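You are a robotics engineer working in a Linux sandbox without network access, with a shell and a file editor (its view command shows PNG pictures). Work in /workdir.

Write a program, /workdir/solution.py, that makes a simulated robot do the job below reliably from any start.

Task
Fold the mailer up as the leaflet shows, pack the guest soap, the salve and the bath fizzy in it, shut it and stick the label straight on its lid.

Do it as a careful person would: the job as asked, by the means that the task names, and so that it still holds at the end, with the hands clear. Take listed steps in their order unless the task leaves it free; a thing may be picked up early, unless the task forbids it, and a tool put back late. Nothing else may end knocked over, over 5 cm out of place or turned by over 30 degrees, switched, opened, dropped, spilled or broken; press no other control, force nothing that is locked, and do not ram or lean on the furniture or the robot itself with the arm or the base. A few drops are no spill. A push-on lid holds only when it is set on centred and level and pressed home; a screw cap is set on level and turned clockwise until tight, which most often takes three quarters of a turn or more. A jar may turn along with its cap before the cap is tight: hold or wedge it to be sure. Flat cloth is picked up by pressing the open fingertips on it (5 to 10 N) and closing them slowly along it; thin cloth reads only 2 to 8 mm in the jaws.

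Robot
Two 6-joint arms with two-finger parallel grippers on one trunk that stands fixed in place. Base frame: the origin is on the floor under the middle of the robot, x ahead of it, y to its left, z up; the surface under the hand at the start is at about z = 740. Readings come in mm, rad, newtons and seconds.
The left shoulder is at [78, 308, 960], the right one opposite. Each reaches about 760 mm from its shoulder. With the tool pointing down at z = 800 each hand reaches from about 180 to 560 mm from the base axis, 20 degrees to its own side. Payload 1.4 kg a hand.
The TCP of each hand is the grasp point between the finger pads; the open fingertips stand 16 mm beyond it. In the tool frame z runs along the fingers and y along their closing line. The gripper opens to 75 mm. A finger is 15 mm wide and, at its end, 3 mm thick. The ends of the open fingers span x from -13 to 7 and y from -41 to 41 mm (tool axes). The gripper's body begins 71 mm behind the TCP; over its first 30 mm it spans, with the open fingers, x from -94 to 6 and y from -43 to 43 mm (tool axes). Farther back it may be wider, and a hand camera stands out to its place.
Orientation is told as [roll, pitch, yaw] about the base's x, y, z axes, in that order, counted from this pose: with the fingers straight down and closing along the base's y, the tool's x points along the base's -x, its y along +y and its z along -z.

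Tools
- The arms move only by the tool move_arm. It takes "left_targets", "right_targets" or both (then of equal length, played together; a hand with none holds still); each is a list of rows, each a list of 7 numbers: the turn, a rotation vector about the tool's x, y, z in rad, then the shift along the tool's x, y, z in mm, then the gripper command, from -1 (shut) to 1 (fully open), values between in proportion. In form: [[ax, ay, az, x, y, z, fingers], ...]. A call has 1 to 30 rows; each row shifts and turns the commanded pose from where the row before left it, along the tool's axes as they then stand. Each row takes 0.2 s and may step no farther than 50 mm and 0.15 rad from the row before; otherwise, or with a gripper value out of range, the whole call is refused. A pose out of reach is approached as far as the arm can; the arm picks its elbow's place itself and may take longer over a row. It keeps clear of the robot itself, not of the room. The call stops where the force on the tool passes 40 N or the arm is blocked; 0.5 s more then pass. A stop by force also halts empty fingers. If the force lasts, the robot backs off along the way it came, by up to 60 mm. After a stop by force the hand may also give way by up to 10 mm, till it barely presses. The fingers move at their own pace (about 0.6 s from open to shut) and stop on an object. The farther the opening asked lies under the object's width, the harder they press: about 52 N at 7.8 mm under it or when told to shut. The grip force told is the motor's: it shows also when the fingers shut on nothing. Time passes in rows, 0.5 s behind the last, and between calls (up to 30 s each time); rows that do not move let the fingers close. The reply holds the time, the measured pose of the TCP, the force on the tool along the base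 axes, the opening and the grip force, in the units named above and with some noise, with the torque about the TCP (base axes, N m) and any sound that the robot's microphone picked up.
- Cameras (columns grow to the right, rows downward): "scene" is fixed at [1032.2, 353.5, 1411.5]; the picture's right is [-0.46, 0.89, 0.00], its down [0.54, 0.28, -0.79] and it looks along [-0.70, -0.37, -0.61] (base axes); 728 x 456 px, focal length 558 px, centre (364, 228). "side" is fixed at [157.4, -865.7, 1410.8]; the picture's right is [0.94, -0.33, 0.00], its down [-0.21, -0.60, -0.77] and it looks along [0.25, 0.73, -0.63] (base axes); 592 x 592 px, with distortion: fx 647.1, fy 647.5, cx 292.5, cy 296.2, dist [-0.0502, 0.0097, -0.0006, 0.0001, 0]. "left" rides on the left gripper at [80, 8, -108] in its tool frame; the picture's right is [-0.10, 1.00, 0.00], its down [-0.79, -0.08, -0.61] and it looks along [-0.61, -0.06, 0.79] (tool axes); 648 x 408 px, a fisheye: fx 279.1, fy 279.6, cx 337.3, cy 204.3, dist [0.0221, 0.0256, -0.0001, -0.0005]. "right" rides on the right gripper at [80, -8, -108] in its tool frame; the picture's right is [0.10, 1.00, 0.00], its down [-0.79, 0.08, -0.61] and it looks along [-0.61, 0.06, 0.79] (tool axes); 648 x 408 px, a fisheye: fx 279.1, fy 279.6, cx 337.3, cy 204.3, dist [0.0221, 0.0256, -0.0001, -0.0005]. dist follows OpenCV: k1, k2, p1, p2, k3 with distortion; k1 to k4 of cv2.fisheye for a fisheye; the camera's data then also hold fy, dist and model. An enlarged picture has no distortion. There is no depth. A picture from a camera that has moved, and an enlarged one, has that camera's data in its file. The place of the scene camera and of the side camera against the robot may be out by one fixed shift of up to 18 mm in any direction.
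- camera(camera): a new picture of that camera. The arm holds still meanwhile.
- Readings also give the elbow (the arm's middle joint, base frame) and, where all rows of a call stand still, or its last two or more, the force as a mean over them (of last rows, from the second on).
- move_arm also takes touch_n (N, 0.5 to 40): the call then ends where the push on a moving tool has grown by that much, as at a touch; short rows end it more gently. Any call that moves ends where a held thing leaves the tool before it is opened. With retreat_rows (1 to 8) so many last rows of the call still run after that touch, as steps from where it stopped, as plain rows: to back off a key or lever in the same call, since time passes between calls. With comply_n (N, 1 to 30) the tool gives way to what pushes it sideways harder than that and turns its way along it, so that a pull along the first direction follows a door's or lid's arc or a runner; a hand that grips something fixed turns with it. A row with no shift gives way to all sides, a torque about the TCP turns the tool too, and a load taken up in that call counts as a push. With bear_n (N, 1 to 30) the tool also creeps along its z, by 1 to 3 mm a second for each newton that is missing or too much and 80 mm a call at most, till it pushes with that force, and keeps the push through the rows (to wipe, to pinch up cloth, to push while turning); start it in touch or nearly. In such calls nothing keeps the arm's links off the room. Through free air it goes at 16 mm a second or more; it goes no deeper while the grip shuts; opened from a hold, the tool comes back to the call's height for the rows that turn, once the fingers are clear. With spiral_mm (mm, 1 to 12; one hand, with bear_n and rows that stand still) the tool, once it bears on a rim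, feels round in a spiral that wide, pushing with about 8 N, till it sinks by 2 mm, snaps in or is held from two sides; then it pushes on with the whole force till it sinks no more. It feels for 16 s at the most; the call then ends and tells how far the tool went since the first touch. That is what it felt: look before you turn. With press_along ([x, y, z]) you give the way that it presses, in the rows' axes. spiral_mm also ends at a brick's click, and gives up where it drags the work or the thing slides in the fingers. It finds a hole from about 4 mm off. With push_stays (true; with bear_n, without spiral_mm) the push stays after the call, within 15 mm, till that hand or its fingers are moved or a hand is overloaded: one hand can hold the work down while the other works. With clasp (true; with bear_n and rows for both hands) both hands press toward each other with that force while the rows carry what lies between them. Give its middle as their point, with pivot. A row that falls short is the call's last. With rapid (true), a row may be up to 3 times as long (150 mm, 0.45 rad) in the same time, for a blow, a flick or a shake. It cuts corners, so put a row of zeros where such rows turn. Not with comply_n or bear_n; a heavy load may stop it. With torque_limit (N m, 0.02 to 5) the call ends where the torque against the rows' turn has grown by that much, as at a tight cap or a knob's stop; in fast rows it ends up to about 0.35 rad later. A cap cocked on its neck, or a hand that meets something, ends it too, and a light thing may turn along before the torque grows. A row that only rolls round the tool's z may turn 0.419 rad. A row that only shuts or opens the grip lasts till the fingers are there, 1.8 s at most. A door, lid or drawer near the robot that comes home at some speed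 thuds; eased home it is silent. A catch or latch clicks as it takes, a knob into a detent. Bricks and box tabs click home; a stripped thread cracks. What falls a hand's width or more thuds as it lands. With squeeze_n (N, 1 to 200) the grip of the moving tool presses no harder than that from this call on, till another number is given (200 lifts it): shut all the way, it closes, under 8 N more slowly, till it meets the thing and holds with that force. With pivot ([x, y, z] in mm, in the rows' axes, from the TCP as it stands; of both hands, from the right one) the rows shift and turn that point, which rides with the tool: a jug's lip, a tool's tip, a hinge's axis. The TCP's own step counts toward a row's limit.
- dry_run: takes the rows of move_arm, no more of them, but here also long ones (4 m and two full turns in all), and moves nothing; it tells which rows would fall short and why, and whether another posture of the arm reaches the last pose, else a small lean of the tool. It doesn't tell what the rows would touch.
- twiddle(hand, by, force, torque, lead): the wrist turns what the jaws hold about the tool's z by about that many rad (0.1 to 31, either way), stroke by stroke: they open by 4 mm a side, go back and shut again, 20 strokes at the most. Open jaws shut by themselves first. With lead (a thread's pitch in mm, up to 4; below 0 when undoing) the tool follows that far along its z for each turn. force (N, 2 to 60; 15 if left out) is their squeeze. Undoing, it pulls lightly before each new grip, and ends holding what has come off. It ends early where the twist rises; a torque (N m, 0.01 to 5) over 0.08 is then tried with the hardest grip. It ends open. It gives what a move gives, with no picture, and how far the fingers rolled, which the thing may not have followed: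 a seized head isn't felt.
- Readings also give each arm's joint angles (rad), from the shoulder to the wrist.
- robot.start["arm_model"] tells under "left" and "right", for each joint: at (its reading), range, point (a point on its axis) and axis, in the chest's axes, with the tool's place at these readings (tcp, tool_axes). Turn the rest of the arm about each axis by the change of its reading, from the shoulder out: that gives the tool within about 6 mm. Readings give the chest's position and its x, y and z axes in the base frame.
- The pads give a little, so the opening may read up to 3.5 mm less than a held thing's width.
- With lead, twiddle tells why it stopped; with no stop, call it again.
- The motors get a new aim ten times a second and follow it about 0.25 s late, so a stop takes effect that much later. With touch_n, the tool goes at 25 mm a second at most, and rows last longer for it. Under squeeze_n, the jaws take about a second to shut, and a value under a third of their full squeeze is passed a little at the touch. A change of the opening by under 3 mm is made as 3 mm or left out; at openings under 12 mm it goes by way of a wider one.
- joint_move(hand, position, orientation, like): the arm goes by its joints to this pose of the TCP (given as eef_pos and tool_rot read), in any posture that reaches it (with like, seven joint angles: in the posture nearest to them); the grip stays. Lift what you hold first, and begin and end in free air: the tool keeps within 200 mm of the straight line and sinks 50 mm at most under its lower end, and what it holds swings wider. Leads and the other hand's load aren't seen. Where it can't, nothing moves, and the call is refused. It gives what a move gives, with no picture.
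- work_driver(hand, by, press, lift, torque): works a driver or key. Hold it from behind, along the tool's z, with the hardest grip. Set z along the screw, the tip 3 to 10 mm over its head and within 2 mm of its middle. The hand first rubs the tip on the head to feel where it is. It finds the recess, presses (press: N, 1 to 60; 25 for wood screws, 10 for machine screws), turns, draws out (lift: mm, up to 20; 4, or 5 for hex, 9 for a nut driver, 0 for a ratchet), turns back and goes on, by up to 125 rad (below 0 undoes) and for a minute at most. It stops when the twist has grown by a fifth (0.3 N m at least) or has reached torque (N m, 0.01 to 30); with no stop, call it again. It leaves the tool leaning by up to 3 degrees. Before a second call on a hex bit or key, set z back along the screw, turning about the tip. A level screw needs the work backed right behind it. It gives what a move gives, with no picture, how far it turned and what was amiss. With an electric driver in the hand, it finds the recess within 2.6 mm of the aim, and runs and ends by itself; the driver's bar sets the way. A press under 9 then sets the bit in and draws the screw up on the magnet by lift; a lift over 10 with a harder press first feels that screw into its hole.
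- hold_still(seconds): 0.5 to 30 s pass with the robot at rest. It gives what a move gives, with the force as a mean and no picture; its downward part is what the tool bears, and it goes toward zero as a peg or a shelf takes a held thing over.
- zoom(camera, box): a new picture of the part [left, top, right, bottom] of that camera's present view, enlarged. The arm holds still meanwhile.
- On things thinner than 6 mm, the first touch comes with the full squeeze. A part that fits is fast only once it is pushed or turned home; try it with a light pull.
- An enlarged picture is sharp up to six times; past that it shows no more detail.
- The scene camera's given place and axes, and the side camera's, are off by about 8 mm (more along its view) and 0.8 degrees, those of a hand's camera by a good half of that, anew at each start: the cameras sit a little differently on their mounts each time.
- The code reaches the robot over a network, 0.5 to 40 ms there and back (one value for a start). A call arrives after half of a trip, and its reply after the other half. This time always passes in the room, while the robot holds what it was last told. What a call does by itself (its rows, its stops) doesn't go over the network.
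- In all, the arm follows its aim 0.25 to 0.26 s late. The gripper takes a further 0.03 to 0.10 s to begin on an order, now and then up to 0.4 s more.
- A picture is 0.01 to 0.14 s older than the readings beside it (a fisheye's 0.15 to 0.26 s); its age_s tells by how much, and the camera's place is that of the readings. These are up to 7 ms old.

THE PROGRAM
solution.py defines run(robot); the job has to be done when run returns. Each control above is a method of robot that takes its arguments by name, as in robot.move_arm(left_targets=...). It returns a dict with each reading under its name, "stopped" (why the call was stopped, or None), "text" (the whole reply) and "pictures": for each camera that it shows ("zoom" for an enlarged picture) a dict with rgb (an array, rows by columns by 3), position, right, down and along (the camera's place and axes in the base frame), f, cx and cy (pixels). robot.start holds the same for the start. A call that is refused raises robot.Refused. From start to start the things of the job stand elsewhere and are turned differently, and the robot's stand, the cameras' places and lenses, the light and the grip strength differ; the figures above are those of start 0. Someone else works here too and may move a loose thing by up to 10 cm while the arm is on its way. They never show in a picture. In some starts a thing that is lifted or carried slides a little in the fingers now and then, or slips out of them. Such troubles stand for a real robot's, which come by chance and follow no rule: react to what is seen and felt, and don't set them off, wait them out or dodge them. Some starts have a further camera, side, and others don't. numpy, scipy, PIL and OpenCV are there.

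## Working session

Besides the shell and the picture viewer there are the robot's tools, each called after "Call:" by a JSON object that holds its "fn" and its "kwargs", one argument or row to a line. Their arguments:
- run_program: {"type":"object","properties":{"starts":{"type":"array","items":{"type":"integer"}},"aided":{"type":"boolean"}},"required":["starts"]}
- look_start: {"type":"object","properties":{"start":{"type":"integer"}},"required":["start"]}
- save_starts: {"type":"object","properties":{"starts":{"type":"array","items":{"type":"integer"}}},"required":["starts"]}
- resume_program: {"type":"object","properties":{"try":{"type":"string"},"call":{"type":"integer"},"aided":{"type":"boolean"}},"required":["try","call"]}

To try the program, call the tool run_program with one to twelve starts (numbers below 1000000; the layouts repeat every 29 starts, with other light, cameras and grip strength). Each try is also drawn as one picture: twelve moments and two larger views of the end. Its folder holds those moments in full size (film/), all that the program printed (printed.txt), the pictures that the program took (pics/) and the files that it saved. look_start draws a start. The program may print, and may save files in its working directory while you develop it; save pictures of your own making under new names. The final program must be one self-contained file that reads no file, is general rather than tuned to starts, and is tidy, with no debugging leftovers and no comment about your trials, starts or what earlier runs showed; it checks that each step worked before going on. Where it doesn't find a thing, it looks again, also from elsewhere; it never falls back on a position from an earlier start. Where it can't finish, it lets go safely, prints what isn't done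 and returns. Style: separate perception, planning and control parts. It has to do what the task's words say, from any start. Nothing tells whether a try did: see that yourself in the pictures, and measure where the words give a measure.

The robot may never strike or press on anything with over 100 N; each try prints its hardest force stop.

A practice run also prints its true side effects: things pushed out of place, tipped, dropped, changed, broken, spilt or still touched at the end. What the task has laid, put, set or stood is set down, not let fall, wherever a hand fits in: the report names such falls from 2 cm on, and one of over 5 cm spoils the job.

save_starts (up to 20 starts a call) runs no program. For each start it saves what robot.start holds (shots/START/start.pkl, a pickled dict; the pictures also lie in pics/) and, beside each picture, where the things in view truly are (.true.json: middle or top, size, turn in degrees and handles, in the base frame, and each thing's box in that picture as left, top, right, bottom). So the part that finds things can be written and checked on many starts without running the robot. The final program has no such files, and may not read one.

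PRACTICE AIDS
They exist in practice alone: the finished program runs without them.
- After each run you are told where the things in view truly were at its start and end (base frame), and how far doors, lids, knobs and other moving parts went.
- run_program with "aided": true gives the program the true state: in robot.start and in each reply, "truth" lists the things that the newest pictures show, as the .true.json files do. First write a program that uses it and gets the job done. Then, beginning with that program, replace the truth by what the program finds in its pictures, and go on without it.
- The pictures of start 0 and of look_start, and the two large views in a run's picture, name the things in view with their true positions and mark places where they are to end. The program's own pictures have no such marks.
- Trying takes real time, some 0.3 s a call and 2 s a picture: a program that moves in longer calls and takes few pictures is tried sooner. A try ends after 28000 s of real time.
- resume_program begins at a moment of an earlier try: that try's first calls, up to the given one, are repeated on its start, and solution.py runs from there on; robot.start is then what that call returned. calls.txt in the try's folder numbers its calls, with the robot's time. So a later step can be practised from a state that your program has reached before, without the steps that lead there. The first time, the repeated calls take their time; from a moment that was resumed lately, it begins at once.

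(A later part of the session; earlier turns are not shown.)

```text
start 10: the program ran to its end; ended at 168 s after 130 calls; force stops 0; side effects: wj mailer right dust is still touched; picture: runs/087_start10/film.png
truly, at the start (base frame, mm): mailer middle [268.0, -75.0, 741.0], turned -61.0 degrees; guest soap middle [346.0, 281.0, 757.0], turned 123.0 degrees; mailer inside top [271.0, -73.0, 743.0], turned -61.0 degrees; salve middle [423.0, 288.0, 756.0], turned 115.0 degrees; bath fizzy middle [430.0, 369.0, 756.0], turned -60.0 degrees; label middle [373.0, -353.0, 815.0], turned -110.0 degrees; mailer right outer wall middle [329.0, -187.0, 741.0], turned to -0.0 degrees (shut 90.0, open 0.0); mailer back wall middle [343.0, -34.0, 741.0], turned to -0.0 degrees (shut 90.0, open 0.0); mailer right back ear middle [399.0, -139.0, 741.0], turned to 0.0 degrees (shut 90.0, open 0.0); mailer right wall top middle [345.0, -215.0, 741.0], turned to 0.0 degrees (shut 90.0, open 0.0); mailer left back ear middle [284.0, 70.0, 741.0], turned to 0.0 degrees (shut 90.0, open 0.0); mailer left lid wing middle [365.0, 102.0, 741.0], turned to 0.0 degrees (shut 90.0, open 0.0); mailer front wall middle [193.0, -116.0, 741.0], turned to 0.0 degrees (shut 90.0, open 0.0); mailer right front ear middle [252.0, -221.0, 741.0], turned to -0.0 degrees (shut 90.0, open 0.0); mailer right inner wall middle [360.0, -243.0, 741.0], turned to 0.0 degrees (shut 90.0, open 0.0); mailer left inner wall middle [175.0, 93.0, 741.0], turned to 0.0 degrees (shut 90.0, open 0.0)
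truly, at the end (base frame, mm): mailer middle [290.0, -64.0, 742.0], turned -82.0 degrees; guest soap middle [346.0, 281.0, 757.0], turned 123.0 degrees; mailer inside top [294.0, -63.0, 743.0], turned -82.0 degrees; salve middle [423.0, 288.0, 756.0], turned 115.0 degrees; bath fizzy middle [430.0, 369.0, 756.0], turned -60.0 degrees; label middle [373.0, -353.0, 815.0], turned -110.0 degrees; mailer right lid wing middle [471.0, -136.0, 761.0], turned to 65.0 degrees (shut 90.0, open 0.0); mailer back wall middle [375.0, -52.0, 742.0], turned to 0.0 degrees (shut 90.0, open 0.0); mailer right back ear middle [389.0, -171.0, 742.0], turned to 0.0 degrees (shut 90.0, open 0.0); mailer lid middle [458.0, -41.0, 742.0], turned to -0.1 degrees (shut 90.0, open 0.0); mailer tuck flap middle [537.0, -31.0, 742.0], turned to 0.1 degrees (shut 90.0, open 0.0); mailer left back ear middle [357.0, 66.0, 742.0], turned to 0.0 degrees (shut 90.0, open 0.0); mailer left outer wall middle [273.0, 62.0, 742.0], turned to 0.0 degrees (shut 90.0, open 0.0); mailer left lid wing middle [444.0, 66.0, 742.0], turned to 0.1 degrees (shut 90.0, open 0.0); mailer front wall middle [205.0, -75.0, 742.0], turned to 0.0 degrees (shut 90.0, open 0.0); mailer right outer wall middle [307.0, -190.0, 742.0], turned to 0.0 degrees (shut 90.0, open 0.0)
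truly, parts that move: mailer right outer wall turns from 90 (shut) to 0 (open) degrees: -0 at the start, -0 to -0 on the way, 0 at the end; mailer back wall turns from 90 (shut) to 0 (open) degrees: -0 at the start, -0 to -0 on the way, 0 at the end; mailer right back ear turns from 90 (shut) to 0 (open) degrees: 0 at the start, 0 to 0 on the way, 0 at the end; mailer right wall top turns from 90 (shut) to 0 (open) degrees: 0 at the start, 0 to 0 on the way, -0 at the end; mailer left back ear turns from 90 (shut) to 0 (open) degrees: 0 at the start, 0 to 0 on the way, 0 at the end; mailer left lid wing turns from 90 (shut) to 0 (open) degrees: 0 at the start, 0 to 0.1 on the way, 0.1 at the end; mailer front wall turns from 90 (shut) to 0 (open) degrees: 0 at the start, 0 to 0 on the way, 0 at the end; mailer right front ear turns from 90 (shut) to 0 (open) degrees: -0 at the start, -0 to -0 on the way, 0 at the end

start 11: the program ran to its end; ended at 392 s after 264 calls; force stops 0; side effects: wj mailer left front ear is still touched; wj mailer left back ear is still touched; picture: runs/087_start11/film.png
truly, at the start (base frame, mm): mailer middle [260.0, -120.0, 741.0], turned -80.0 degrees; guest soap middle [545.0, 230.0, 757.0], turned -123.0 degrees; mailer inside top [264.0, -120.0, 743.0], turned -80.0 degrees; salve middle [508.0, 298.0, 756.0], turned -131.0 degrees; bath fizzy middle [431.0, 272.0, 756.0], turned 54.0 degrees; label middle [358.0, -508.0, 815.0], turned -59.0 degrees; body lotion bottle middle [267.0, 614.0, 842.0], turned 1.0 degrees; body lotion bottle middle [384.0, 611.0, 842.0], turned -2.0 degrees; body lotion bottle middle [149.0, 616.0, 842.0], turned 0.0 degrees; body lotion bottle middle [210.0,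 656.0, 842.0], turned 7.0 degrees; body lotion bottle middle [327.0, 656.0, 842.0], turned 4.0 degrees; mailer right outer wall middle [281.0, -246.0, 741.0], turned to -0.0 degrees (shut 90.0, open 0.0); mailer back wall middle [345.0, -106.0, 741.0], turned to -0.0 degrees (shut 90.0, open 0.0); mailer right back ear middle [363.0, -224.0, 741.0], turned to 0.0 degrees (shut 90.0, open 0.0); mailer right wall top middle [287.0, -278.0, 741.0], turned to 0.0 degrees (shut 90.0, open 0.0); mailer front wall middle [176.0, -135.0, 741.0], turned to 0.0 degrees (shut 90.0, open 0.0)
truly, at the end (base frame, mm): mailer middle [384.0, -60.0, 744.0], turned -94.0 degrees; guest soap middle [545.0, 230.0, 757.0], turned -123.0 degrees; mailer inside top [388.0, -60.0, 746.0], turned -94.0 degrees; salve middle [508.0, 298.0, 756.0], turned -131.0 degrees; bath fizzy middle [431.0, 272.0, 756.0], turned 54.0 degrees; label middle [358.0, -508.0, 815.0], turned -59.0 degrees; mailer left front ear middle [360.0, 38.0, 772.0], turned to 89.5 degrees (shut 90.0, open 0.0); mailer left back ear middle [424.0, 33.0, 771.0], turned to 89.7 degrees (shut 90.0, open 0.0); mailer left outer wall middle [393.0, 67.0, 743.0], turned to 0.9 degrees (shut 90.0, open 0.0); mailer left wall top middle [395.0, 100.0, 743.0], turned to 0.2 degrees (shut 90.0, open 0.0); mailer right inner wall middle [376.0, -211.0, 822.0], turned to 8.6 degrees (shut 90.0, open 0.0); mailer right wall top middle [376.0, -197.0, 793.0], turned to 5.7 degrees (shut 90.0, open 0.0); mailer left inner wall middle [397.0, 131.0, 743.0], turned to 0.0 degrees (shut 90.0, open 0.0); mailer front wall middle [328.0, -56.0, 774.0], turned to 89.4 degrees (shut 90.0, open 0.0); mailer back wall middle [442.0, -64.0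, 772.0], turned to 87.7 degrees (shut 90.0, open 0.0); mailer left lid wing middle [457.0, 45.0, 855.0], turned to 0.1 degrees (shut 90.0, open 0.0)
truly, parts that move: mailer right outer wall turns from 90 (shut) to 0 (open) degrees: -0 at the start, -7.2 to 90.4 on the way, 90.4 at the end; mailer back wall turns from 90 (shut) to 0 (open) degrees: -0 at the start, -0.1 to 87.7 on the way, 87.7 at the end; mailer right back ear turns from 90 (shut) to 0 (open) degrees: 0 at the start, 0 to 136 on the way, 90 at the end; mailer right wall top turns from 90 (shut) to 0 (open) degrees: 0 at the start, -2.1 to 17.9 on the way, 5.7 at the end; mailer front wall turns from 90 (shut) to 0 (open) degrees: 0 at the start, 0 to 95.2 on the way, 89.4 at the end; mailer right inner wall turns from 90 (shut) to 0 (open) degrees: 0 at the start, -1.4 to 22.5 on the way, 8.6 at the end; mailer right front ear turns from 90 (shut) to 0 (open) degrees: -0 at the start, -0 to 154.2 on the way, 90 at the end; mailer right lid wing turns from 90 (shut) to 0 (open) degrees: 0 at the start, -3.5 to 64 on the way, 10.7 at the end

start 12: the program ran to its end; ended at 531 s after 363 calls; force stops 0; side effects: wj mailer right side is still touched; wj mailer right inner is still touched; wj mailer left side is still touched; wj mailer left inner is still touched; picture: runs/087_start12/film.png
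truly, at the start (base frame, mm): mailer middle [384.0, -6.0, 741.0], turned -85.0 degrees; guest soap middle [316.0, 333.0, 757.0], turned 109.0 degrees; mailer inside top [388.0, -5.0, 743.0], turned -85.0 degrees; salve middle [393.0, 321.0, 756.0], turned 101.0 degrees; bath fizzy middle [419.0, 397.0, 756.0], turned -74.0 degrees; label middle [420.0, -360.0, 815.0], turned -58.0 degrees; mailer front wall middle [299.0, -13.0, 741.0], turned to 0.0 degrees (shut 90.0, open 0.0); mailer left inner wall middle [367.0, 185.0, 741.0], turned to 0.0 degrees (shut 90.0, open 0.0); mailer left wall top middle [370.0, 154.0, 741.0], turned to 0.0 degrees (shut 90.0, open 0.0); mailer right front ear middle [310.0, -132.0, 741.0], turned to -0.0 degrees (shut 90.0, open 0.0); mailer left outer wall middle [373.0, 121.0, 741.0], turned to -0.0 degrees (shut 90.0, open 0.0); gift order tray middle [369.0, 348.0, 747.0], turned 106.0 degrees; mailer left front ear middle [289.0, 106.0, 741.0], turned to -0.0 degrees (shut 90.0, open 0.0); mailer right outer wall middle [395.0, -133.0, 741.0], turned to -0.0 degrees (shut 90.0, open 0.0); mailer left back ear middle [457.0, 121.0, 741.0], turned to 0.0 degrees (shut 90.0, open 0.0); mailer right wall top middle [398.0, -165.0, 741.0], turned to 0.0 degrees (shut 90.0, open 0.0)
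truly, at the end (base frame, mm): mailer middle [486.0, 25.0, 741.0], turned -85.0 degrees; guest soap middle [316.0, 333.0, 757.0], turned 109.0 degrees; mailer inside top [490.0, 25.0, 743.0], turned -85.0 degrees; salve middle [393.0, 321.0, 756.0], turned 101.0 degrees; bath fizzy middle [419.0, 397.0, 756.0], turned -74.0 degrees; label middle [420.0, -360.0, 815.0], turned -58.0 degrees; mailer right front ear middle [465.0, -73.0, 769.0], turned to 89.6 degrees (shut 90.0, open 0.0); mailer left front ear middle [447.0, 117.0, 769.0], turned to 90.0 degrees (shut 90.0, open 0.0); mailer left inner wall middle [478.0, 112.0, 777.0], turned to 125.8 degrees (shut 90.0, open 0.0); mailer right inner wall middle [495.0, -67.0, 773.0], turned to 110.9 degrees (shut 90.0, open 0.0); mailer left wall top middle [477.0, 120.0, 802.0], turned to 40.5 degrees (shut 90.0, open 0.0); mailer right outer wall middle [496.0, -73.0, 771.0], turned to 90.0 degrees (shut 90.0, open 0.0); mailer left outer wall middle [477.0, 123.0, 771.0], turned to 90.4 degrees (shut 90.0, open 0.0); mailer right wall top middle [495.0, -70.0, 801.0], turned to 69.1 degrees (shut 90.0, open 0.0); mailer left back ear middle [513.0, 123.0, 772.0], turned to 89.9 degrees (shut 90.0, open 0.0); mailer right back ear middle [530.0, -66.0, 772.0], turned to 89.6 degrees (shut 90.0, open 0.0)
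truly, parts that move: mailer front wall turns from 90 (shut) to 0 (open) degrees: 0 at the start, 0 to 97.6 on the way, 82.5 at the end; mailer left inner wall turns from 90 (shut) to 0 (open) degrees: 0 at the start, -2.5 to 137.7 on the way, 125.8 at the end; mailer left wall top turns from 90 (shut) to 0 (open) degrees: 0 at the start, -17.4 to 76.8 on the way, 40.5 at the end; mailer right front ear turns from 90 (shut) to 0 (open) degrees: -0 at the start, -0 to 156.7 on the way, 89.6 at the end; mailer left outer wall turns from 90 (shut) to 0 (open) degrees: -0 at the start, -10.2 to 91.5 on the way, 90.4 at the end; mailer left front ear turns from 90 (shut) to 0 (open) degrees: -0 at the start, -0 to 140 on the way, 90 at the end; mailer right outer wall turns from 90 (shut) to 0 (open) degrees: -0 at the start, -5.1 to 90 on the way, 90 at the end; mailer left back ear turns from 90 (shut) to 0 (open) degrees: 0 at the start, -0.9 to 126.5 on the way, 89.9 at the end

start 13: the program ran to its end; ended at 875 s after 592 calls; force stops 0; side effects: none; picture: runs/087_start13/film.png
truly, at the start (base frame, mm): mailer middle [273.0, -21.0, 741.0], turned -124.0 degrees; guest soap middle [457.0, 297.0, 757.0], turned 126.0 degrees; mailer inside top [276.0, -23.0, 743.0], turned -124.0 degrees; salve middle [534.0, 308.0, 756.0], turned 118.0 degrees; bath fizzy middle [537.0, 389.0, 756.0], turned -57.0 degrees; label middle [356.0, -434.0, 815.0], turned -94.0 degrees; body wash bottle middle [268.0, 668.0, 1155.0], turned -3.0 degrees; mailer back wall middle [344.0, -68.0, 741.0], turned to -0.0 degrees (shut 90.0, open 0.0); mailer front wall middle [202.0, 27.0, 741.0], turned to 0.0 degrees (shut 90.0, open 0.0); mailer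 right outer wall middle [201.0, -126.0, 741.0], turned to -0.0 degrees (shut 90.0, open 0.0); mailer right back ear middle [275.0, -167.0, 741.0], turned to 0.0 degrees (shut 90.0, open 0.0); mailer right front ear middle [136.0, -73.0, 741.0], turned to -0.0 degrees (shut 90.0, open 0.0); body wash bottle middle [209.0, 713.0, 1155.0], turned -1.0 degrees; mailer right wall top middle [183.0, -153.0, 741.0], turned to 0.0 degrees (shut 90.0, open 0.0); mailer left outer wall middle [344.0, 85.0, 741.0], turned to -0.0 degrees (shut 90.0, open 0.0); body lotion bottle middle [267.0, 664.0, 842.0], turned 1.0 degrees
truly, at the end (base frame, mm): mailer middle [396.0, -7.0, 741.0], turned -87.0 degrees; label middle [396.0, -34.0, 799.0], turned -89.0 degrees; label feeder middle [394.0, -436.0, 777.0], turned -94.0 degrees; mailer right wall top middle [400.0, -102.0, 800.0], turned to 82.3 degrees (shut 90.0, open 0.0); mailer right front ear middle [368.0, -104.0, 770.0], turned to 89.5 degrees (shut 90.0, open 0.0); mailer left wall top middle [391.0, 88.0, 800.0], turned to 80.7 degrees (shut 90.0, open 0.0); mailer right outer wall middle [400.0, -106.0, 771.0], turned to 89.6 degrees (shut 90.0, open 0.0); mailer right inner wall middle [400.0, -99.0, 772.0], turned to 96.9 degrees (shut 90.0, open 0.0); mailer right lid wing middle [400.0, -94.0, 776.0], turned to 91.4 degrees (shut 90.0, open 0.0); gift order tray middle [503.0, 327.0, 747.0], turned 123.0 degrees; mailer left front ear middle [359.0, 86.0, 770.0], turned to 89.5 degrees (shut 90.0, open 0.0); mailer left outer wall middle [391.0, 91.0, 771.0], turned to 89.6 degrees (shut 90.0, open 0.0); mailer left inner wall middle [391.0, 84.0, 772.0], turned to 98.5 degrees (shut 90.0, open 0.0); mailer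 left lid wing middle [392.0, 80.0, 776.0], turned to 90.2 degrees (shut 90.0, open 0.0); mailer lid middle [396.0, -7.0, 797.0], turned to 91.1 degrees (shut 90.0, open 0.0); mailer front wall middle [339.0, -10.0, 770.0], turned to 89.2 degrees (shut 90.0, open 0.0)
truly, parts that move: mailer back wall turns from 90 (shut) to 0 (open) degrees: -0 at the start, -0 to 91.3 on the way, 91.2 at the end; mailer front wall turns from 90 (shut) to 0 (open) degrees: 0 at the start, 0 to 96.3 on the way, 89.2 at the end; mailer right outer wall turns from 90 (shut) to 0 (open) degrees: -0 at the start, -5.8 to 90.4 on the way, 89.6 at the end; mailer right back ear turns from 90 (shut) to 0 (open) degrees: 0 at the start, 0 to 134.6 on the way, 89.5 at the end; mailer right front ear turns from 90 (shut) to 0 (open) degrees: -0 at the start, -0 to 157 on the way, 89.5 at the end; mailer right wall top turns from 90 (shut) to 0 (open) degrees: 0 at the start, -1.8 to 96.8 on the way, 82.3 at the end; mailer left outer wall turns from 90 (shut) to 0 (open) degrees: -0 at the start, -8.2 to 90 on the way, 89.6 at the end; mailer right lid wing turns from 90 (shut) to 0 (open) degrees: 0 at the start, -6.2 to 164.5 on the way, 91.4 at the end

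start 14: the program ran to its end; ended at 577 s after 420 calls; force stops 0; side effects: none; picture: runs/087_start14/film.png
truly, at the start (base frame, mm): mailer middle [417.0, -109.0, 741.0], turned -101.0 degrees; guest soap middle [441.0, 313.0, 757.0], turned 26.0 degrees; mailer inside top [421.0, -110.0, 743.0], turned -101.0 degrees; salve middle [438.0, 236.0, 756.0], turned 18.0 degrees; bath fizzy middle [517.0, 218.0, 756.0], turned -157.0 degrees; label middle [548.0, -496.0, 815.0], turned -74.0 degrees; mailer right front ear middle [312.0, -211.0, 741.0], turned to -0.0 degrees (shut 90.0, open 0.0); body wash bottle middle [299.0, 617.0, 1155.0], turned 3.0 degrees; mailer right outer wall middle [393.0, -235.0, 741.0], turned to -0.0 degrees (shut 90.0, open 0.0); mailer right wall top middle [387.0, -266.0, 741.0], turned to 0.0 degrees (shut 90.0, open 0.0); body wash bottle middle [183.0, 619.0, 1155.0], turned 0.0 degrees; mailer front wall middle [333.0, -93.0, 741.0], turned to 0.0 degrees (shut 90.0, open 0.0); mailer right inner wall middle [381.0, -298.0, 741.0], turned to 0.0 degrees (shut 90.0, open 0.0); body lotion bottle middle [299.0, 616.0, 842.0], turned 0.0 degrees; body wash bottle middle [241.0, 663.0, 1155.0], turned 1.0 degrees; mailer right back ear middle [477.0, -243.0, 741.0], turned to 0.0 degrees (shut 90.0, open 0.0)
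truly, at the end (base frame, mm): mailer middle [278.0, 44.0, 798.0], turned -123.0 degrees; guest soap middle [441.0, 313.0, 757.0], turned 26.0 degrees; mailer inside top [279.0, 43.0, 794.0], turned -123.0 degrees; salve middle [438.0, 236.0, 756.0], turned 18.0 degrees; bath fizzy middle [517.0, 218.0, 756.0], turned -157.0 degrees; label middle [548.0, -496.0, 815.0], turned -74.0 degrees; mailer front wall middle [299.0, 30.0, 858.0], turned to 86.4 degrees (shut 90.0, open 0.0); mailer right wall top middle [276.0, -68.0, 801.0], turned to 83.6 degrees (shut 90.0, open 0.0); mailer right front ear middle [250.0, -51.0, 833.0], turned to 89.5 degrees (shut 90.0, open 0.0); mailer lid middle [376.0, -19.0, 742.0], turned to -0.2 degrees (shut 90.0, open 0.0); mailer right inner wall middle [254.0, -50.0, 800.0], turned to 95.7 degrees (shut 90.0, open 0.0); mailer right outer wall middle [250.0, -55.0, 800.0], turned to 89.5 degrees (shut 90.0, open 0.0); mailer back wall middle [306.0, 26.0, 742.0], turned to 86.6 degrees (shut 90.0, open 0.0); mailer left front ear middle [353.0, 111.0, 833.0], turned to 83.7 degrees (shut 90.0, open 0.0); mailer left inner wall middle [389.0, 101.0, 802.0], turned to 64.5 degrees (shut 90.0, open 0.0); mailer right back ear middle [253.0, -53.0, 766.0], turned to 89.5 degrees (shut 90.0, open 0.0)
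truly, parts that move: mailer right front ear turns from 90 (shut) to 0 (open) degrees: -0 at the start, -0 to 151.7 on the way, 89.5 at the end; mailer right outer wall turns from 90 (shut) to 0 (open) degrees: -0 at the start, -3.1 to 90.4 on the way, 89.5 at the end; mailer right wall top turns from 90 (shut) to 0 (open) degrees: 0 at the start, -0.9 to 83.6 on the way, 83.6 at the end; mailer front wall turns from 90 (shut) to 0 (open) degrees: 0 at the start, 0 to 97 on the way, 86.4 at the end; mailer right inner wall turns from 90 (shut) to 0 (open) degrees: 0 at the start, -0.5 to 108.2 on the way, 95.7 at the end; mailer right back ear turns from 90 (shut) to 0 (open) degrees: 0 at the start, 0 to 131.4 on the way, 89.5 at the end; mailer left front ear turns from 90 (shut) to 0 (open) degrees: -0 at the start, -0 to 137.3 on the way, 83.7 at the end; mailer left outer wall turns from 90 (shut) to 0 (open) degrees: -0 at the start, -8.3 to 90.3 on the way, 51.1 at the end

start 15: the program ran to its end; ended at 887 s after 602 calls; force stops 0; side effects: none; picture: runs/087_start15/film.png
truly, at the start (base frame, mm): mailer middle [287.0, -198.0, 741.0], turned -57.0 degrees; guest soap middle [476.0, 254.0, 757.0], turned 7.0 degrees; mailer inside top [291.0, -196.0, 743.0], turned -57.0 degrees; salve middle [449.0, 182.0, 756.0], turned -1.0 degrees; bath fizzy middle [518.0, 140.0, 756.0], turned -176.0 degrees; label middle [448.0, -500.0, 815.0], turned -82.0 degrees; body lotion bottle middle [267.0, 564.0, 842.0], turned 1.0 degrees; body lotion bottle middle [384.0, 561.0, 842.0], turned -2.0 degrees; mailer back wall middle [359.0, -151.0, 741.0], turned to -0.0 degrees (shut 90.0, open 0.0); body lotion bottle middle [327.0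, 606.0, 842.0], turned 4.0 degrees; body wash bottle middle [268.0, 568.0, 1155.0], turned -3.0 degrees; body lotion bottle middle [210.0, 606.0, 842.0], turned 7.0 degrees; body lotion bottle middle [149.0, 566.0, 842.0], turned 0.0 degrees; mailer right back ear middle [424.0, -252.0, 741.0], turned to 0.0 degrees (shut 90.0, open 0.0); mailer right outer wall middle [358.0, -304.0, 741.0], turned to -0.0 degrees (shut 90.0, open 0.0); mailer front wall middle [216.0, -245.0, 741.0], turned to 0.0 degrees (shut 90.0, open 0.0)
truly, at the end (base frame, mm): label middle [477.0, -216.0, 740.0], turned -133.0 degrees; label feeder middle [486.0, -494.0, 777.0], turned -81.0 degrees; leaflet middle [697.0, -235.0, 873.0], turned -92.0 degrees; body lotion bottle middle [267.0, 564.0, 842.0], turned 1.0 degrees; gift order tray middle [469.0, 219.0, 747.0], turned -5.0 degrees; body wash bottle middle [268.0, 568.0, 1155.0], turned -3.0 degrees; body lotion bottle middle [384.0, 561.0, 842.0], turned -2.0 degrees; body wash bottle middle [385.0, 572.0, 1155.0], turned 0.0 degrees; mailer left wall top middle [385.0, 53.0, 800.0], turned to 80.5 degrees (shut 90.0, open 0.0); body lotion bottle middle [149.0, 566.0, 842.0], turned 0.0 degrees; mailer left outer wall middle [384.0, 57.0, 771.0], turned to 89.6 degrees (shut 90.0, open 0.0); body wash bottle middle [149.0, 567.0, 1155.0], turned 3.0 degrees; body lotion bottle middle [327.0, 606.0, 842.0], turned 4.0 degrees; mailer left inner wall middle [385.0, 50.0, 772.0], turned to 98.7 degrees (shut 90.0, open 0.0); mailer left lid wing middle [385.0, 46.0, 776.0], turned to 89.0 degrees (shut 90.0, open 0.0); body wash bottle middle [326.0, 613.0, 1155.0], turned 7.0 degrees
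truly, parts that move: mailer back wall turns from 90 (shut) to 0 (open) degrees: -0 at the start, -0.1 to 91.3 on the way, 91.3 at the end; mailer right back ear turns from 90 (shut) to 0 (open) degrees: 0 at the start, 0 to 133.7 on the way, 89.5 at the end; mailer right outer wall turns from 90 (shut) to 0 (open) degrees: -0 at the start, -4.5 to 90.4 on the way, 89.6 at the end; mailer front wall turns from 90 (shut) to 0 (open) degrees: 0 at the start, 0 to 97.8 on the way, 89.1 at the end; mailer right front ear turns from 90 (shut) to 0 (open) degrees: -0 at the start, -0 to 157.4 on the way, 89.5 at the end; mailer right wall top turns from 90 (shut) to 0 (open) degrees: 0 at the start, -1.4 to 81.8 on the way, 79.2 at the end; mailer right inner wall turns from 90 (shut) to 0 (open) degrees: 0 at the start, -0.9 to 111 on the way, 100 at the end; mailer left back ear turns from 90 (shut) to 0 (open) degrees: 0 at the start, -0.7 to 129.3 on the way, 89.5 at the end
  return _methods._mean(a, axis=axis, dtype=dtype,
  ret = ret.dtype.type(ret / rcount)

start 16: the program ran to its end; ended at 685 s after 461 calls; force stops 0; side effects: none; picture: runs/087_start16/film.png
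truly, at the start (base frame, mm): mailer middle [432.0, -14.0, 741.0], turned -86.0 degrees; guest soap middle [553.0, 353.0, 757.0], turned 9.0 degrees; mailer inside top [436.0, -14.0, 743.0], turned -86.0 degrees; salve middle [528.0, 280.0, 756.0], turned 1.0 degrees; bath fizzy middle [598.0, 240.0, 756.0], turned -174.0 degrees; label middle [525.0, -379.0, 815.0], turned -122.0 degrees; body lotion bottle middle [249.0, 666.0, 842.0], turned 0.0 degrees; body lotion bottle middle [367.0, 664.0, 842.0], turned 1.0 degrees; body lotion bottle middle [310.0, 706.0, 842.0], turned 7.0 degrees; body wash bottle middle [249.0, 667.0, 1155.0], turned 3.0 degrees; body wash bottle middle [368.0, 668.0, 1155.0], turned -3.0 degrees; mailer front wall middle [347.0, -20.0, 741.0], turned to 0.0 degrees (shut 90.0, open 0.0); body lotion bottle middle [132.0, 661.0, 842.0], turned 1.0 degrees; body lotion bottle middle [427.0, 706.0, 842.0], turned 4.0 degrees; body wash bottle middle [309.0, 713.0, 1155.0], turned -1.0 degrees; body lotion bottle middle [484.0, 661.0, 842.0], turned -2.0 degrees
truly, at the end (base frame, mm): mailer middle [374.0, -41.0, 741.0], turned -87.0 degrees; guest soap middle [371.0, -38.0, 755.0], turned 3.0 degrees; mailer inside top [378.0, -41.0, 743.0], turned -87.0 degrees; salve middle [372.0, 15.0, 754.0], turned 20.0 degrees; bath fizzy middle [378.0, -87.0, 754.0], turned 148.0 degrees; label middle [525.0, -379.0, 815.0], turned -122.0 degrees; mailer right wall top middle [379.0, -136.0, 800.0], turned to 79.3 degrees (shut 90.0, open 0.0); mailer right front ear middle [347.0, -138.0, 769.0], turned to 89.5 degrees (shut 90.0, open 0.0); mailer right inner wall middle [379.0, -133.0, 772.0], turned to 99.9 degrees (shut 90.0,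 open 0.0); mailer right outer wall middle [379.0, -140.0, 771.0], turned to 89.6 degrees (shut 90.0, open 0.0); mailer right lid wing middle [436.0, -146.0, 855.0], turned to 8.2 degrees (shut 90.0, open 0.0); mailer right back ear middle [411.0, -134.0, 770.0], turned to 89.5 degrees (shut 90.0, open 0.0); mailer front wall middle [317.0, -44.0, 770.0], turned to 89.3 degrees (shut 90.0, open 0.0); mailer lid middle [434.0, -38.0, 854.0], turned to -1.4 degrees (shut 90.0, open 0.0); mailer back wall middle [431.0, -38.0, 771.0], turned to 89.0 degrees (shut 90.0, open 0.0); mailer tuck flap middle [437.0, -38.0, 935.0], turned to 0.0 degrees (shut 90.0, open 0.0)
truly, parts that move: mailer front wall turns from 90 (shut) to 0 (open) degrees: 0 at the start, 0 to 96.8 on the way, 89.3 at the end; mailer left inner wall turns from 90 (shut) to 0 (open) degrees: 0 at the start, -2.4 to 110.2 on the way, 98.9 at the end; mailer right front ear turns from 90 (shut) to 0 (open) degrees: -0 at the start, -0 to 155.2 on the way, 89.5 at the end; mailer right inner wall turns from 90 (shut) to 0 (open) degrees: 0 at the start, -0.8 to 110.6 on the way, 99.9 at the end; mailer right wall top turns from 90 (shut) to 0 (open) degrees: 0 at the start, -1.3 to 87.5 on the way, 79.3 at the end; mailer left wall top turns from 90 (shut) to 0 (open) degrees: 0 at the start, -3.1 to 81.4 on the way, 80.3 at the end; mailer left front ear turns from 90 (shut) to 0 (open) degrees: -0 at the start, -0 to 135.3 on the way, 89.5 at the end; mailer right outer wall turns from 90 (shut) to 0 (open) degrees: -0 at the start, -4.3 to 90.3 on the way, 89.6 at the end

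start 18: the program ran to its end; ended at 506 s after 340 calls; force stops 1, the hardest at 43 N; side effects: wj mailer right side is still touched; wj mailer right inner is still touched; wj mailer left side is still touched; wj mailer left inner is still touched; picture: runs/087_start18/film.png
truly, at the start (base frame, mm): mailer middle [493.0, -88.0, 741.0], turned -122.0 degrees; guest soap middle [539.0, 281.0, 757.0], turned 161.0 degrees; mailer inside top [496.0, -90.0, 743.0], turned -122.0 degrees; salve middle [596.0, 334.0, 756.0], turned 153.0 degrees; bath fizzy middle [553.0, 402.0, 756.0], turned -22.0 degrees; label middle [501.0, -384.0, 815.0], turned -114.0 degrees; body wash bottle middle [299.0, 668.0, 1155.0], turned 3.0 degrees; body lotion bottle middle [182.0, 661.0, 842.0], turned 1.0 degrees; body lotion bottle middle [299.0, 666.0, 842.0], turned 0.0 degrees; body wash bottle middle [418.0, 668.0, 1155.0], turned -3.0 degrees; body wash bottle middle [358.0, 713.0, 1155.0], turned -1.0 degrees; body lotion bottle middle [417.0, 664.0, 842.0], turned 1.0 degrees; body lotion bottle middle [359.0, 706.0, 842.0], turned 7.0 degrees; body lotion bottle middle [124.0, 706.0, 842.0], turned 5.0 degrees; mailer right inner wall middle [390.0, -249.0, 741.0], turned to 0.0 degrees (shut 90.0, open 0.0); label feeder middle [536.0, -399.0, 777.0], turned -114.0 degrees
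truly, at the end (base frame, mm): mailer middle [392.0, -7.0, 742.0], turned -89.0 degrees; guest soap middle [539.0, 281.0, 757.0], turned 161.0 degrees; mailer inside top [396.0, -7.0, 743.0], turned -89.0 degrees; salve middle [596.0, 334.0, 756.0], turned 153.0 degrees; bath fizzy middle [553.0, 402.0, 756.0], turned -22.0 degrees; label middle [501.0, -384.0, 815.0], turned -114.0 degrees; mailer right front ear middle [362.0, -103.0, 769.0], turned to 89.6 degrees (shut 90.0, open 0.0); mailer right inner wall middle [393.0, -99.0, 773.0], turned to 109.8 degrees (shut 90.0, open 0.0); mailer right outer wall middle [394.0, -106.0, 771.0], turned to 90.0 degrees (shut 90.0, open 0.0); mailer left wall top middle [391.0, 88.0, 803.0], turned to 24.8 degrees (shut 90.0, open 0.0); mailer right wall top middle [393.0, -102.0, 801.0], turned to 70.3 degrees (shut 90.0, open 0.0); mailer left inner wall middle [391.0, 61.0, 793.0], turned to 89.6 degrees (shut 90.0, open 0.0); mailer left front ear middle [354.0, 71.0, 769.0], turned to 130.6 degrees (shut 90.0, open 0.0); mailer left outer wall middle [391.0, 90.0, 771.0], turned to 91.4 degrees (shut 90.0, open 0.0); mailer right back ear middle [429.0, -102.0, 772.0], turned to 89.5 degrees (shut 90.0, open 0.0); mailer left back ear middle [427.0, 84.0, 772.0], turned to 99.9 degrees (shut 90.0, open 0.0)
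truly, parts that move: mailer right inner wall turns from 90 (shut) to 0 (open) degrees: 0 at the start, -1.1 to 110.3 on the way, 109.8 at the end; mailer right wall top turns from 90 (shut) to 0 (open) degrees: 0 at the start, -1.7 to 98.2 on the way, 70.3 at the end; mailer right outer wall turns from 90 (shut) to 0 (open) degrees: -0 at the start, -5.5 to 90.4 on the way, 90 at the end; mailer right front ear turns from 90 (shut) to 0 (open) degrees: -0 at the start, -0 to 154.2 on the way, 89.6 at the end; mailer right back ear turns from 90 (shut) to 0 (open) degrees: 0 at the start, 0 to 132.3 on the way, 89.5 at the end; mailer right lid wing turns from 90 (shut) to 0 (open) degrees: 0 at the start, -4.7 to 49.6 on the way, 8.6 at the end; mailer front wall turns from 90 (shut) to 0 (open) degrees: 0 at the start, 0 to 97.4 on the way, 82.6 at the end; mailer left front ear turns from 90 (shut) to 0 (open) degrees: -0 at the start, -0 to 137.8 on the way, 130.6 at the end

start 19: the program did not end by itself; ended at 13691 s after 37971 calls; force stops 0; side effects: wj mailer right dust is still touched; picture: runs/087_start19/film.png
truly, at the start (base frame, mm): mailer middle [291.0, -41.0, 741.0], turned -114.0 degrees; guest soap middle [469.0, 232.0, 757.0], turned 118.0 degrees; mailer inside top [295.0, -42.0, 743.0], turned -114.0 degrees; salve middle [546.0, 232.0, 756.0], turned 110.0 degrees; bath fizzy middle [560.0, 312.0, 756.0], turned -65.0 degrees; label middle [415.0, -429.0, 815.0], turned -118.0 degrees; body lotion bottle middle [267.0, 614.0, 842.0], turned 1.0 degrees; mailer right back ear middle [319.0, -184.0, 741.0], turned to 0.0 degrees (shut 90.0, open 0.0); mailer back wall middle [370.0, -76.0, 741.0],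 turned to -0.0 degrees (shut 90.0, open 0.0); mailer right outer wall middle [239.0, -157.0, 741.0], turned to -0.0 degrees (shut 90.0, open 0.0); body lotion bottle middle [149.0, 616.0, 842.0], turned 0.0 degrees; mailer right wall top middle [226.0, -186.0, 741.0], turned to 0.0 degrees (shut 90.0, open 0.0); body lotion bottle middle [384.0, 611.0, 842.0], turned -2.0 degrees; body lotion bottle middle [210.0, 656.0, 842.0], turned 7.0 degrees; mailer right lid wing middle [402.0, -209.0, 741.0], turned to 0.0 degrees (shut 90.0, open 0.0); body lotion bottle middle [327.0, 656.0, 842.0], turned 4.0 degrees
truly, at the end (base frame, mm): mailer middle [279.0, -44.0, 742.0], turned -80.0 degrees; guest soap middle [469.0, 232.0, 757.0], turned 118.0 degrees; mailer inside top [282.0, -43.0, 743.0], turned -80.0 degrees; salve middle [546.0, 232.0, 756.0], turned 110.0 degrees; bath fizzy middle [560.0, 312.0, 756.0], turned -65.0 degrees; label middle [415.0, -429.0, 815.0], turned -118.0 degrees; mailer right lid wing middle [464.0, -110.0, 759.0], turned to 56.5 degrees (shut 90.0, open 0.0); mailer back wall middle [363.0, -29.0, 741.0], turned to -0.0 degrees (shut 90.0, open 0.0); mailer right back ear middle [383.0, -147.0, 742.0], turned to 0.0 degrees (shut 90.0, open 0.0); mailer lid middle [445.0, -13.0, 741.0], turned to -0.0 degrees (shut 90.0, open 0.0); mailer tuck flap middle [524.0, 1.0, 741.0], turned to 0.0 degrees (shut 90.0, open 0.0); mailer left back ear middle [340.0, 89.0, 742.0], turned to -0.0 degrees (shut 90.0, open 0.0); mailer left outer wall middle [256.0, 81.0, 742.0], turned to -0.0 degrees (shut 90.0, open 0.0); mailer right outer wall middle [301.0, -169.0, 741.0], turned to 0.0 degrees (shut 90.0, open 0.0); mailer front wall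 middle [195.0, -59.0, 742.0], turned to -0.0 degrees (shut 90.0, open 0.0); mailer left lid wing middle [427.0, 93.0, 741.0], turned to 0.0 degrees (shut 90.0, open 0.0)
truly, parts that move: mailer right back ear turns from 90 (shut) to 0 (open) degrees: 0 at the start, 0 to 0 on the way, 0 at the end; mailer back wall turns from 90 (shut) to 0 (open) degrees: -0 at the start, -0 to 0.1 on the way, -0 at the end; mailer right outer wall turns from 90 (shut) to 0 (open) degrees: -0 at the start, -0 to -0 on the way, 0 at the end; mailer right wall top turns from 90 (shut) to 0 (open) degrees: 0 at the start, 0 to 0 on the way, -0 at the end; mailer right lid wing turns from 90 (shut) to 0 (open) degrees: 0 at the start, 0 to 56.8 on the way, 56.5 at the end; mailer right inner wall turns from 90 (shut) to 0 (open) degrees: 0 at the start, 0 to 0 on the way, 0 at the end; mailer left inner wall turns from 90 (shut) to 0 (open) degrees: 0 at the start, 0 to 0 on the way, 0 at the end; mailer left front ear turns from 90 (shut) to 0 (open) degrees: -0 at the start, -0 to -0 on the way, 0 at the end
```

```bash
cd /workdir && ./s.sh 3
```

```text
04:28
--- runs/087_start10
   !![124] left hand out of reach, approached as far as the arm can: row 3 (row 3: the arm would meet the other arm; short by 13.0 mm and 0.017 rad)
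   !![126] left hand out of reach, approached as far as the arm can: row 1 (row 1: the arm would meet the other arm; short by 25.0 mm and 0.035 rad)
   !![126] left hand out of reach, approached as far as the arm can: row 1 (row 1: the arm would meet the other arm; short by 25.0 mm and 0.035 rad)
FAILED raise_walls an arm was held up (out of reach)
#126 t168 at L(-6,65,72) F(2,1,0) g0.0 R(96,173,21) F(1,-4,3) g2.2 |  | off 0,-0,0 z1 tilt0
--- runs/087_start11
   !![220] the left forearm leant on something, up to 10 N
#260   observe roll_side right 382,-60,-94 moved 1,4,1 front=76(89) back=83(88)   0.7s
FAILED fold_right_side the front and back walls aren't upright
#260 t391 at L(-95,3,8) F(-1,-1,3) g2.2 R(198,-28,97) F(-2,-0,1) g0.0 |  | off 0,1,-1 z3 tilt2
--- runs/087_start12
#358 t530 roll_side L(-84,-20,39) F(-3,-7,35) g24.7 | li=138 lfe=111 | off 6,1,-1 z0 tilt0
FAILED lock_sides the left inner wall doesn't roll in
#359 t531 at L(-87,-15,29) F(3,0,7) g15.6 R(100,-20,27) F(2,-1,2) g8.6 | lfe=90 li=127 lt=40 lbe=90 | off 6,1,-1 z0 tilt0
--- runs/087_start13
    fit stuck label 5.5,-3.0,-0.0,0.0
===== end call 592
FINISHED
--- runs/087_start14
#394 t555 let_go L(-94,-22,98) F(1,1,-4) g29.7 | li=90 lt=56 lo=86 | off -14,-21,-3 z42 tilt29
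FAILED lock_sides the mailer doesn't look as it should
#416 t573 at L(1,72,96) F(-6,-3,-1) g0.0 R(251,-116,225) F(1,2,0) g0.0 | front=86 lid=-0 back=87 lfe=84 li=64 | off -90,19,-54 z57 tilt87
--- runs/087_start15
    fit label -32.5,-14.0,36.0,0.0
FAILED stick_label the label doesn't come off its feeder
#598 t887 at L(-362,-88,221) F(-1,-1,-2) g0.0 R(363,232,82) F(0,-0,3) g28.0 |  | off -10,-0,1 z0 tilt0
--- runs/087_start16
   !![423] left hand out of reach, approached as far as the arm can: row 6 (row 6: the arm can't take that pose from this posture; short by 11.0 mm and 0.017 rad)
    plan_place lid 359,-40,-85 (-8) -> 378,8,-90 (21) 2.2s
FAILED fold_flaps the mailer doesn't look as it should
#457 t681 at L(-352,-43,222) F(1,-1,-0) g0.0 R(98,-27,93) F(0,0,1) g30.0 |  | off -1,10,-1 z0 tilt0
--- runs/087_start18
   !![336] stopped in row 2 (left hand): the force on the tool passed its limit at 43 N (the readings are from after the stop); the commanded pose is now the measured one
   !![336] stopped in row 2 (left hand): the force on the tool passed its limit at 43 N (the readings are from after the stop); the commanded pose is now the measured one
FAILED lock_sides an arm was held up (stopped in row 2 (left hand): the force on the tool passed its limit at 43 N (the readings are from after the stop); the commanded pose is now the measured one)
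#336 t506 at L(-74,-18,50) F(-3,-2,18) g34.2 R(101,-18,27) F(1,0,0) g8.6 | lt=25 | off 6,2,-1 z1 tilt0
--- runs/087_start19
   !![151] left hand out of reach, approached as far as the arm can: row 9 (row 9: the arm would meet the other arm; short by 13.0 mm and 0.122 rad)
   !![153] left hand out of reach, approached as far as the arm can: row 1 (row 1: the arm would meet the other arm; short by 12.0 mm and 0.105 rad)
   !![155] left hand out of reach, approached as far as the arm can: row 1 (row 1: the arm would meet the other arm; short by 13.0 mm and 0.122 rad)
   !![157] left hand out of reach, approached as far as the arm can: row 1 (row 1: the arm would meet the other arm; short by 12.0 mm and 0.105 rad)
   !! refused joint_move it found no way there; nothing moved
   !![19063] left hand out of reach, approached as far as the arm can: row 1 (row 1: the arm would meet the other arm; short by 13.0 mm and 0.122 rad)
   !! refused joint_move it found no way there; nothing moved
   !![19064] left hand out of reach, approached as far as the arm can: row 1 (row 1: the arm would meet the other arm; short by 12.0 mm and 0.122 rad)
--- runs/087_start6
#211   observe place_blank None 231,-88,-87 moved 1,0,-0    0.7s
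FAILED place_blank the flat mailer can't be brought within reach
#211 t252 at L(-190,1,83) F(0,-0,-3) g0.0 R(197,44,85) F(-0,-0,-3) g0.0 |  | off 0,1,-0 z1 tilt0
--- runs/087_start7
   !![309] stopped in row 4 (left hand): the force on the tool passed its limit at 42 N (the readings are from after the stop); the commanded pose is now the measured one
   !![309] stopped in row 4 (left hand): the force on the tool passed its limit at 42 N (the readings are from after the stop); the commanded pose is now the measured one
FAILED lock_sides an arm was held up (stopped in row 4 (left hand): the force on the tool passed its limit at 42 N (the readings are from after the stop); the commanded pose is now the measured one)
#309 t467 at L(-78,-21,43) F(-2,-1,5) g44.2 R(101,-18,25) F(0,1,2) g8.4 | li=94 lfe=89 lt=35 lo=84 lbe=88 | off 6,1,-0 z1 tilt0
--- runs/087_start9
   !![338] stopped in row 4 (left hand): the force on the tool passed its limit at 44 N (the readings are from after the stop); the commanded pose is now the measured one
   !![338] stopped in row 4 (left hand): the force on the tool passed its limit at 44 N (the readings are from after the stop); the commanded pose is now the measured one
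FAILED lock_sides an arm was held up (stopped in row 4 (left hand): the force on the tool passed its limit at 44 N (the readings are from after the stop); the commanded pose is now the measured one)
#338 t504 at L(-75,-20,43) F(-2,-2,3) g35.1 R(103,-17,24) F(1,-0,0) g8.7 | lt=49 lfe=89 li=83 lo=87 lbe=89 | off 9,3,-1 z1 tilt0
```

```bash
cd /workdir
cat > tmp/e.py <<'E'
from rep import *
rep('src/50_control.py','''        while any(aims.values()):
''','''        for _ in attempts("an arm can't get to its pose", 12):
''','''            aims = {hand: rows[done:] for hand, rows in aims.items()}
''','''            aims = {hand: rows[done:] for hand, rows in aims.items()}
            if not any(aims.values()):
                break
''')
rep('exp/dev.py','''        def g(**kw):
            try: r=f(**kw)''','''        def g(**kw):
            if s.n>1300: raise RuntimeError('too many calls')
            try: r=f(**kw)''')
E
./py tmp/e.py; head -c 30000 runs/087_start19/log.txt | head -75 > tmp/x && mv tmp/x runs/087_start19/log.txt; for s in 7 9 18 13; do echo -- $s; ./lg.sh 087 $s fold_left_side pack | grep -av 'raise_side\|held L(-[89].*,10' | head -20 | cut -c1-110; done
```

```text
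-- 7
===== fold_left_side call 263
#282   observe roll_side left 374,-56,-89 moved 0,-1,0 front=82(83) back=83(84)  
#283 roll_side L(-80,-17,38) F(-3,-1,4) g31.6 | lt=75 ri=110 li=60 lo=90 lbe=90 | off 3,1,0
#284 roll_side L(-84,-18,26) F(-5,-3,4) g28.0 | li=80 | off 2,0,0
#285 roll_side L(-87,-19,26) F(5,4,-1) g21.8 | li=90 lt=72 | off 2,0,0
#286 roll_side L(-91,-20,27) F(7,4,-2) g15.1 | li=100 | off 2,-1,0 z2 tilt1
#287 roll_side L(-93,-20,26) F(2,0,-2) g9.5 | li=111 lt=69 | off 2,-1,1
#288 roll_side L(-95,-21,25) F(5,2,0) g8.7 | off 0,-2,1
===== lock_sides call 290
#291 seat_side L(-94,-21,26) F(-1,1,2) g9.0 
#292 seat_side L(-95,-22,23) F(1,0,4) g9.0 
#293 seat_side L(-94,-23,22) F(-1,0,15) g9.0 | off 0,-2,0
#294 seat_side L(-96,-23,18) F(-2,-1,17) g9.2 | off 0,-2,0
#295 let_go L(-108,-41,86) F(0,0,-2) g45.1 | li=65 lfe=81 lt=40 lo=51 | off -4,-1,0 z4 tilt2
#301   observe seat_side None 373,-52,-89 moved -4,-1,0 lo=49(51)  
#307   observe roll_side left 373,-53,-88 moved 0,0,0 front=82(83) back=82(84)  
#308 roll_side L(-76,-18,44) F(-8,-5,26) g35.3 | lt=12 li=104 lfe=120 lo=91 lbe=99 | off 5,1,0
   !![309] stopped in row 4 (left hand): the force on the tool passed its limit at 42 N (the readings are from
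FAILED lock_sides an arm was held up (stopped in row 4 (left hand): the force on the tool passed its limit at 
#309 at L(-78,-21,43) F(-2,-1,5) g44.2 R(101,-18,25) F(0,1,2) g8.4 | li=94 lfe=89 lt=35 lo=84 lbe=88 | off 6,1
-- 9
===== fold_left_side call 291
#310   observe roll_side left 362,-45,-92 moved 0,-3,0 front=88(83) back=82(84)  
#311 roll_side L(-76,-17,36) F(-2,-3,4) g33.3 | lfe=90 lt=78 li=56 lo=90 | off 8,3,0
#312 roll_side L(-82,-18,25) F(-1,0,3) g28.5 | li=77 | off 6,2,0
#313 roll_side L(-86,-18,24) F(4,3,-2) g21.6 | li=86 | off 6,1,0
#314 roll_side L(-90,-19,25) F(5,3,0) g15.3 | li=96 lt=75 | off 4,1,0 z1 tilt1
   !![315] stopped in row 1 (left hand): the held thing left the tool; 
#315 roll_side L(-92,-19,25) F(2,0,-1) g10.5 | li=109 lt=70 | off 3,1,0 z2 tilt0
#317 roll_side L(-94,-21,24) F(0,-1,0) g9.0 | rt=70 | off 1,1,1 z2 tilt0
===== lock_sides call 319
#320 seat_side L(-92,-21,23) F(-4,-4,2) g9.0 | off 3,0,1
#321 seat_side L(-92,-22,22) F(-2,-3,9) g9.0 | off 4,0,1
#322 seat_side L(-93,-22,20) F(-1,-1,15) g9.3 | off 4,0,1
#323 seat_side L(-93,-23,16) F(1,2,15) g9.3 | lt=72 | off 4,0,1
#324 let_go L(-106,-42,84) F(1,0,-3) g45.3 | li=64 lfe=83 lt=43 lo=51 | off 0,1,0 z3 tilt2
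#330   observe seat_side None 361,-44,-92 moved 0,-1,1 lo=50(51)  
#336   observe roll_side left 361,-44,-92 moved 0,0,0 front=84(83) back=82(84)  
#337 roll_side L(-73,-20,43) F(-6,-6,26) g34.8 | lt=22 li=94 lfe=123 lo=91 lbe=99 | off 9,3,-1
   !![338] stopped in row 4 (left hand): the force on the tool passed its limit at 44 N (the readings are from
FAILED lock_sides an arm was held up (stopped in row 4 (left hand): the force on the tool passed its limit at 
-- 18
===== fold_left_side call 289
#308   observe roll_side left 391,-1,-89 moved 0,0,0 front=82(83) back=81(84)  
#309 roll_side L(-80,-16,35) F(-2,-3,3) g31.9 | lt=75 ri=110 li=63 lo=90 lbe=90 | off 2,2,-1
#310 roll_side L(-84,-18,24) F(-1,-2,4) g28.2 | li=82 | off 2,2,-1
#311 roll_side L(-87,-18,23) F(4,3,-1) g22.3 | li=91 lt=72 | off 2,1,-1 z1 tilt1
#312 roll_side L(-91,-19,25) F(3,0,-2) g14.2 | li=103 | off 2,1,-1 z2 tilt1
   !![313] stopped in row 1 (left hand): the held thing left the tool; 
#313 roll_side L(-94,-19,24) F(2,-1,-1) g8.9 | li=110 lt=70 | off 0,1,-1 z2 tilt1
#315 roll_side L(-95,-20,24) F(3,-3,0) g8.9 | off -1,1,-1 z2 tilt1
===== lock_sides call 317
#318 seat_side L(-93,-20,23) F(-2,-3,1) g9.1 | off 0,0,-1 z1 tilt1
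#319 seat_side L(-93,-21,21) F(2,1,7) g9.1 
#320 seat_side L(-94,-22,19) F(-2,-3,13) g9.2 | off 1,0,-1
#321 seat_side L(-94,-24,16) F(1,2,14) g9.4 | off 1,0,-1
#322 let_go L(-104,-43,85) F(0,0,-3) g45.4 | li=64 lfe=81 lt=40 lo=51 | off -2,0,-1 z4 tilt2
#328   observe seat_side None 391,-1,-89 moved 0,0,0 lo=49(51) ERR 2.2,0.1,-0.4 
#334   observe roll_side left 390,-1,-89 moved 0,-1,0 front=82(81) back=82(84) ERR 2.2,-0.4,0.0 
#335 roll_side L(-75,-19,44) F(-10,-8,32) g34.1 | lt=24 li=91 lfe=132 lo=92 lbe=100 | off 6,2,-1
   !![336] stopped in row 2 (left hand): the force on the tool passed its limit at 43 N (the readings are from
FAILED lock_sides an arm was held up (stopped in row 2 (left hand): the force on the tool passed its limit at 
-- 13
===== fold_left_side call 268
#287   observe roll_side left 363,-29,-93 moved -1,0,0 front=89(88) back=86(87)  
#288 roll_side L(-77,-18,37) F(-3,-3,4) g33.3 | lt=98 li=34 lo=88 lbe=89 | off 8,1,0 z2 tilt1
#289 roll_side L(-82,-18,25) F(-3,-3,4) g29.2 | li=57 | off 7,0,0 z2 tilt1
   !![290] stopped in row 1 (left hand): the held thing left the tool; 
#290 roll_side L(-84,-18,25) F(0,0,0) g21.8 | li=68 lt=94 | off 6,0,0 z2 tilt1
#292 roll_side L(-86,-19,25) F(2,-1,1) g15.6 | li=90 lt=79 | off 7,-1,0
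   !![293] stopped in row 1 (left hand): the held thing left the tool; 
#293 roll_side L(-90,-19,25) F(1,-1,2) g8.8 | li=107 lt=73 | off 5,0,0 z2 tilt1
#295 roll_side L(-91,-19,25) F(6,1,3) g8.8 | off 5,0,0 z2 tilt1
===== lock_sides call 297
#298 seat_side L(-91,-19,25) F(-4,-5,7) g9.2 | li=105 lt=75 | off 5,0,0 z2 tilt1
#299 seat_side L(-90,-20,23) F(-3,-3,15) g9.2 | li=102 lt=78 | off 5,-1,0 z1 tilt1
   !![300] heard: click, click
#300 seat_side L(-91,-20,22) F(-1,-3,19) g9.2 | li=100 lt=80 | off 6,-1,-1
#301 seat_side L(-91,-21,18) F(0,-1,21) g9.5 | off 6,-1,-1
#302 let_go L(-107,-42,85) F(1,0,-2) g45.6 | off 5,-3,1 z2 tilt0
#308   observe seat_side None 362,-34,-93 moved 5,-1,0 lo=90(90)  
#315 latch_side L(-92,-4,70) F(-2,-5,7) g0.0 | off 1,0,-1
#316 latch_side L(-90,6,54) F(-2,-2,26) g0.0 | lo=90 | off 1,-2,-1 z1 tilt1
```

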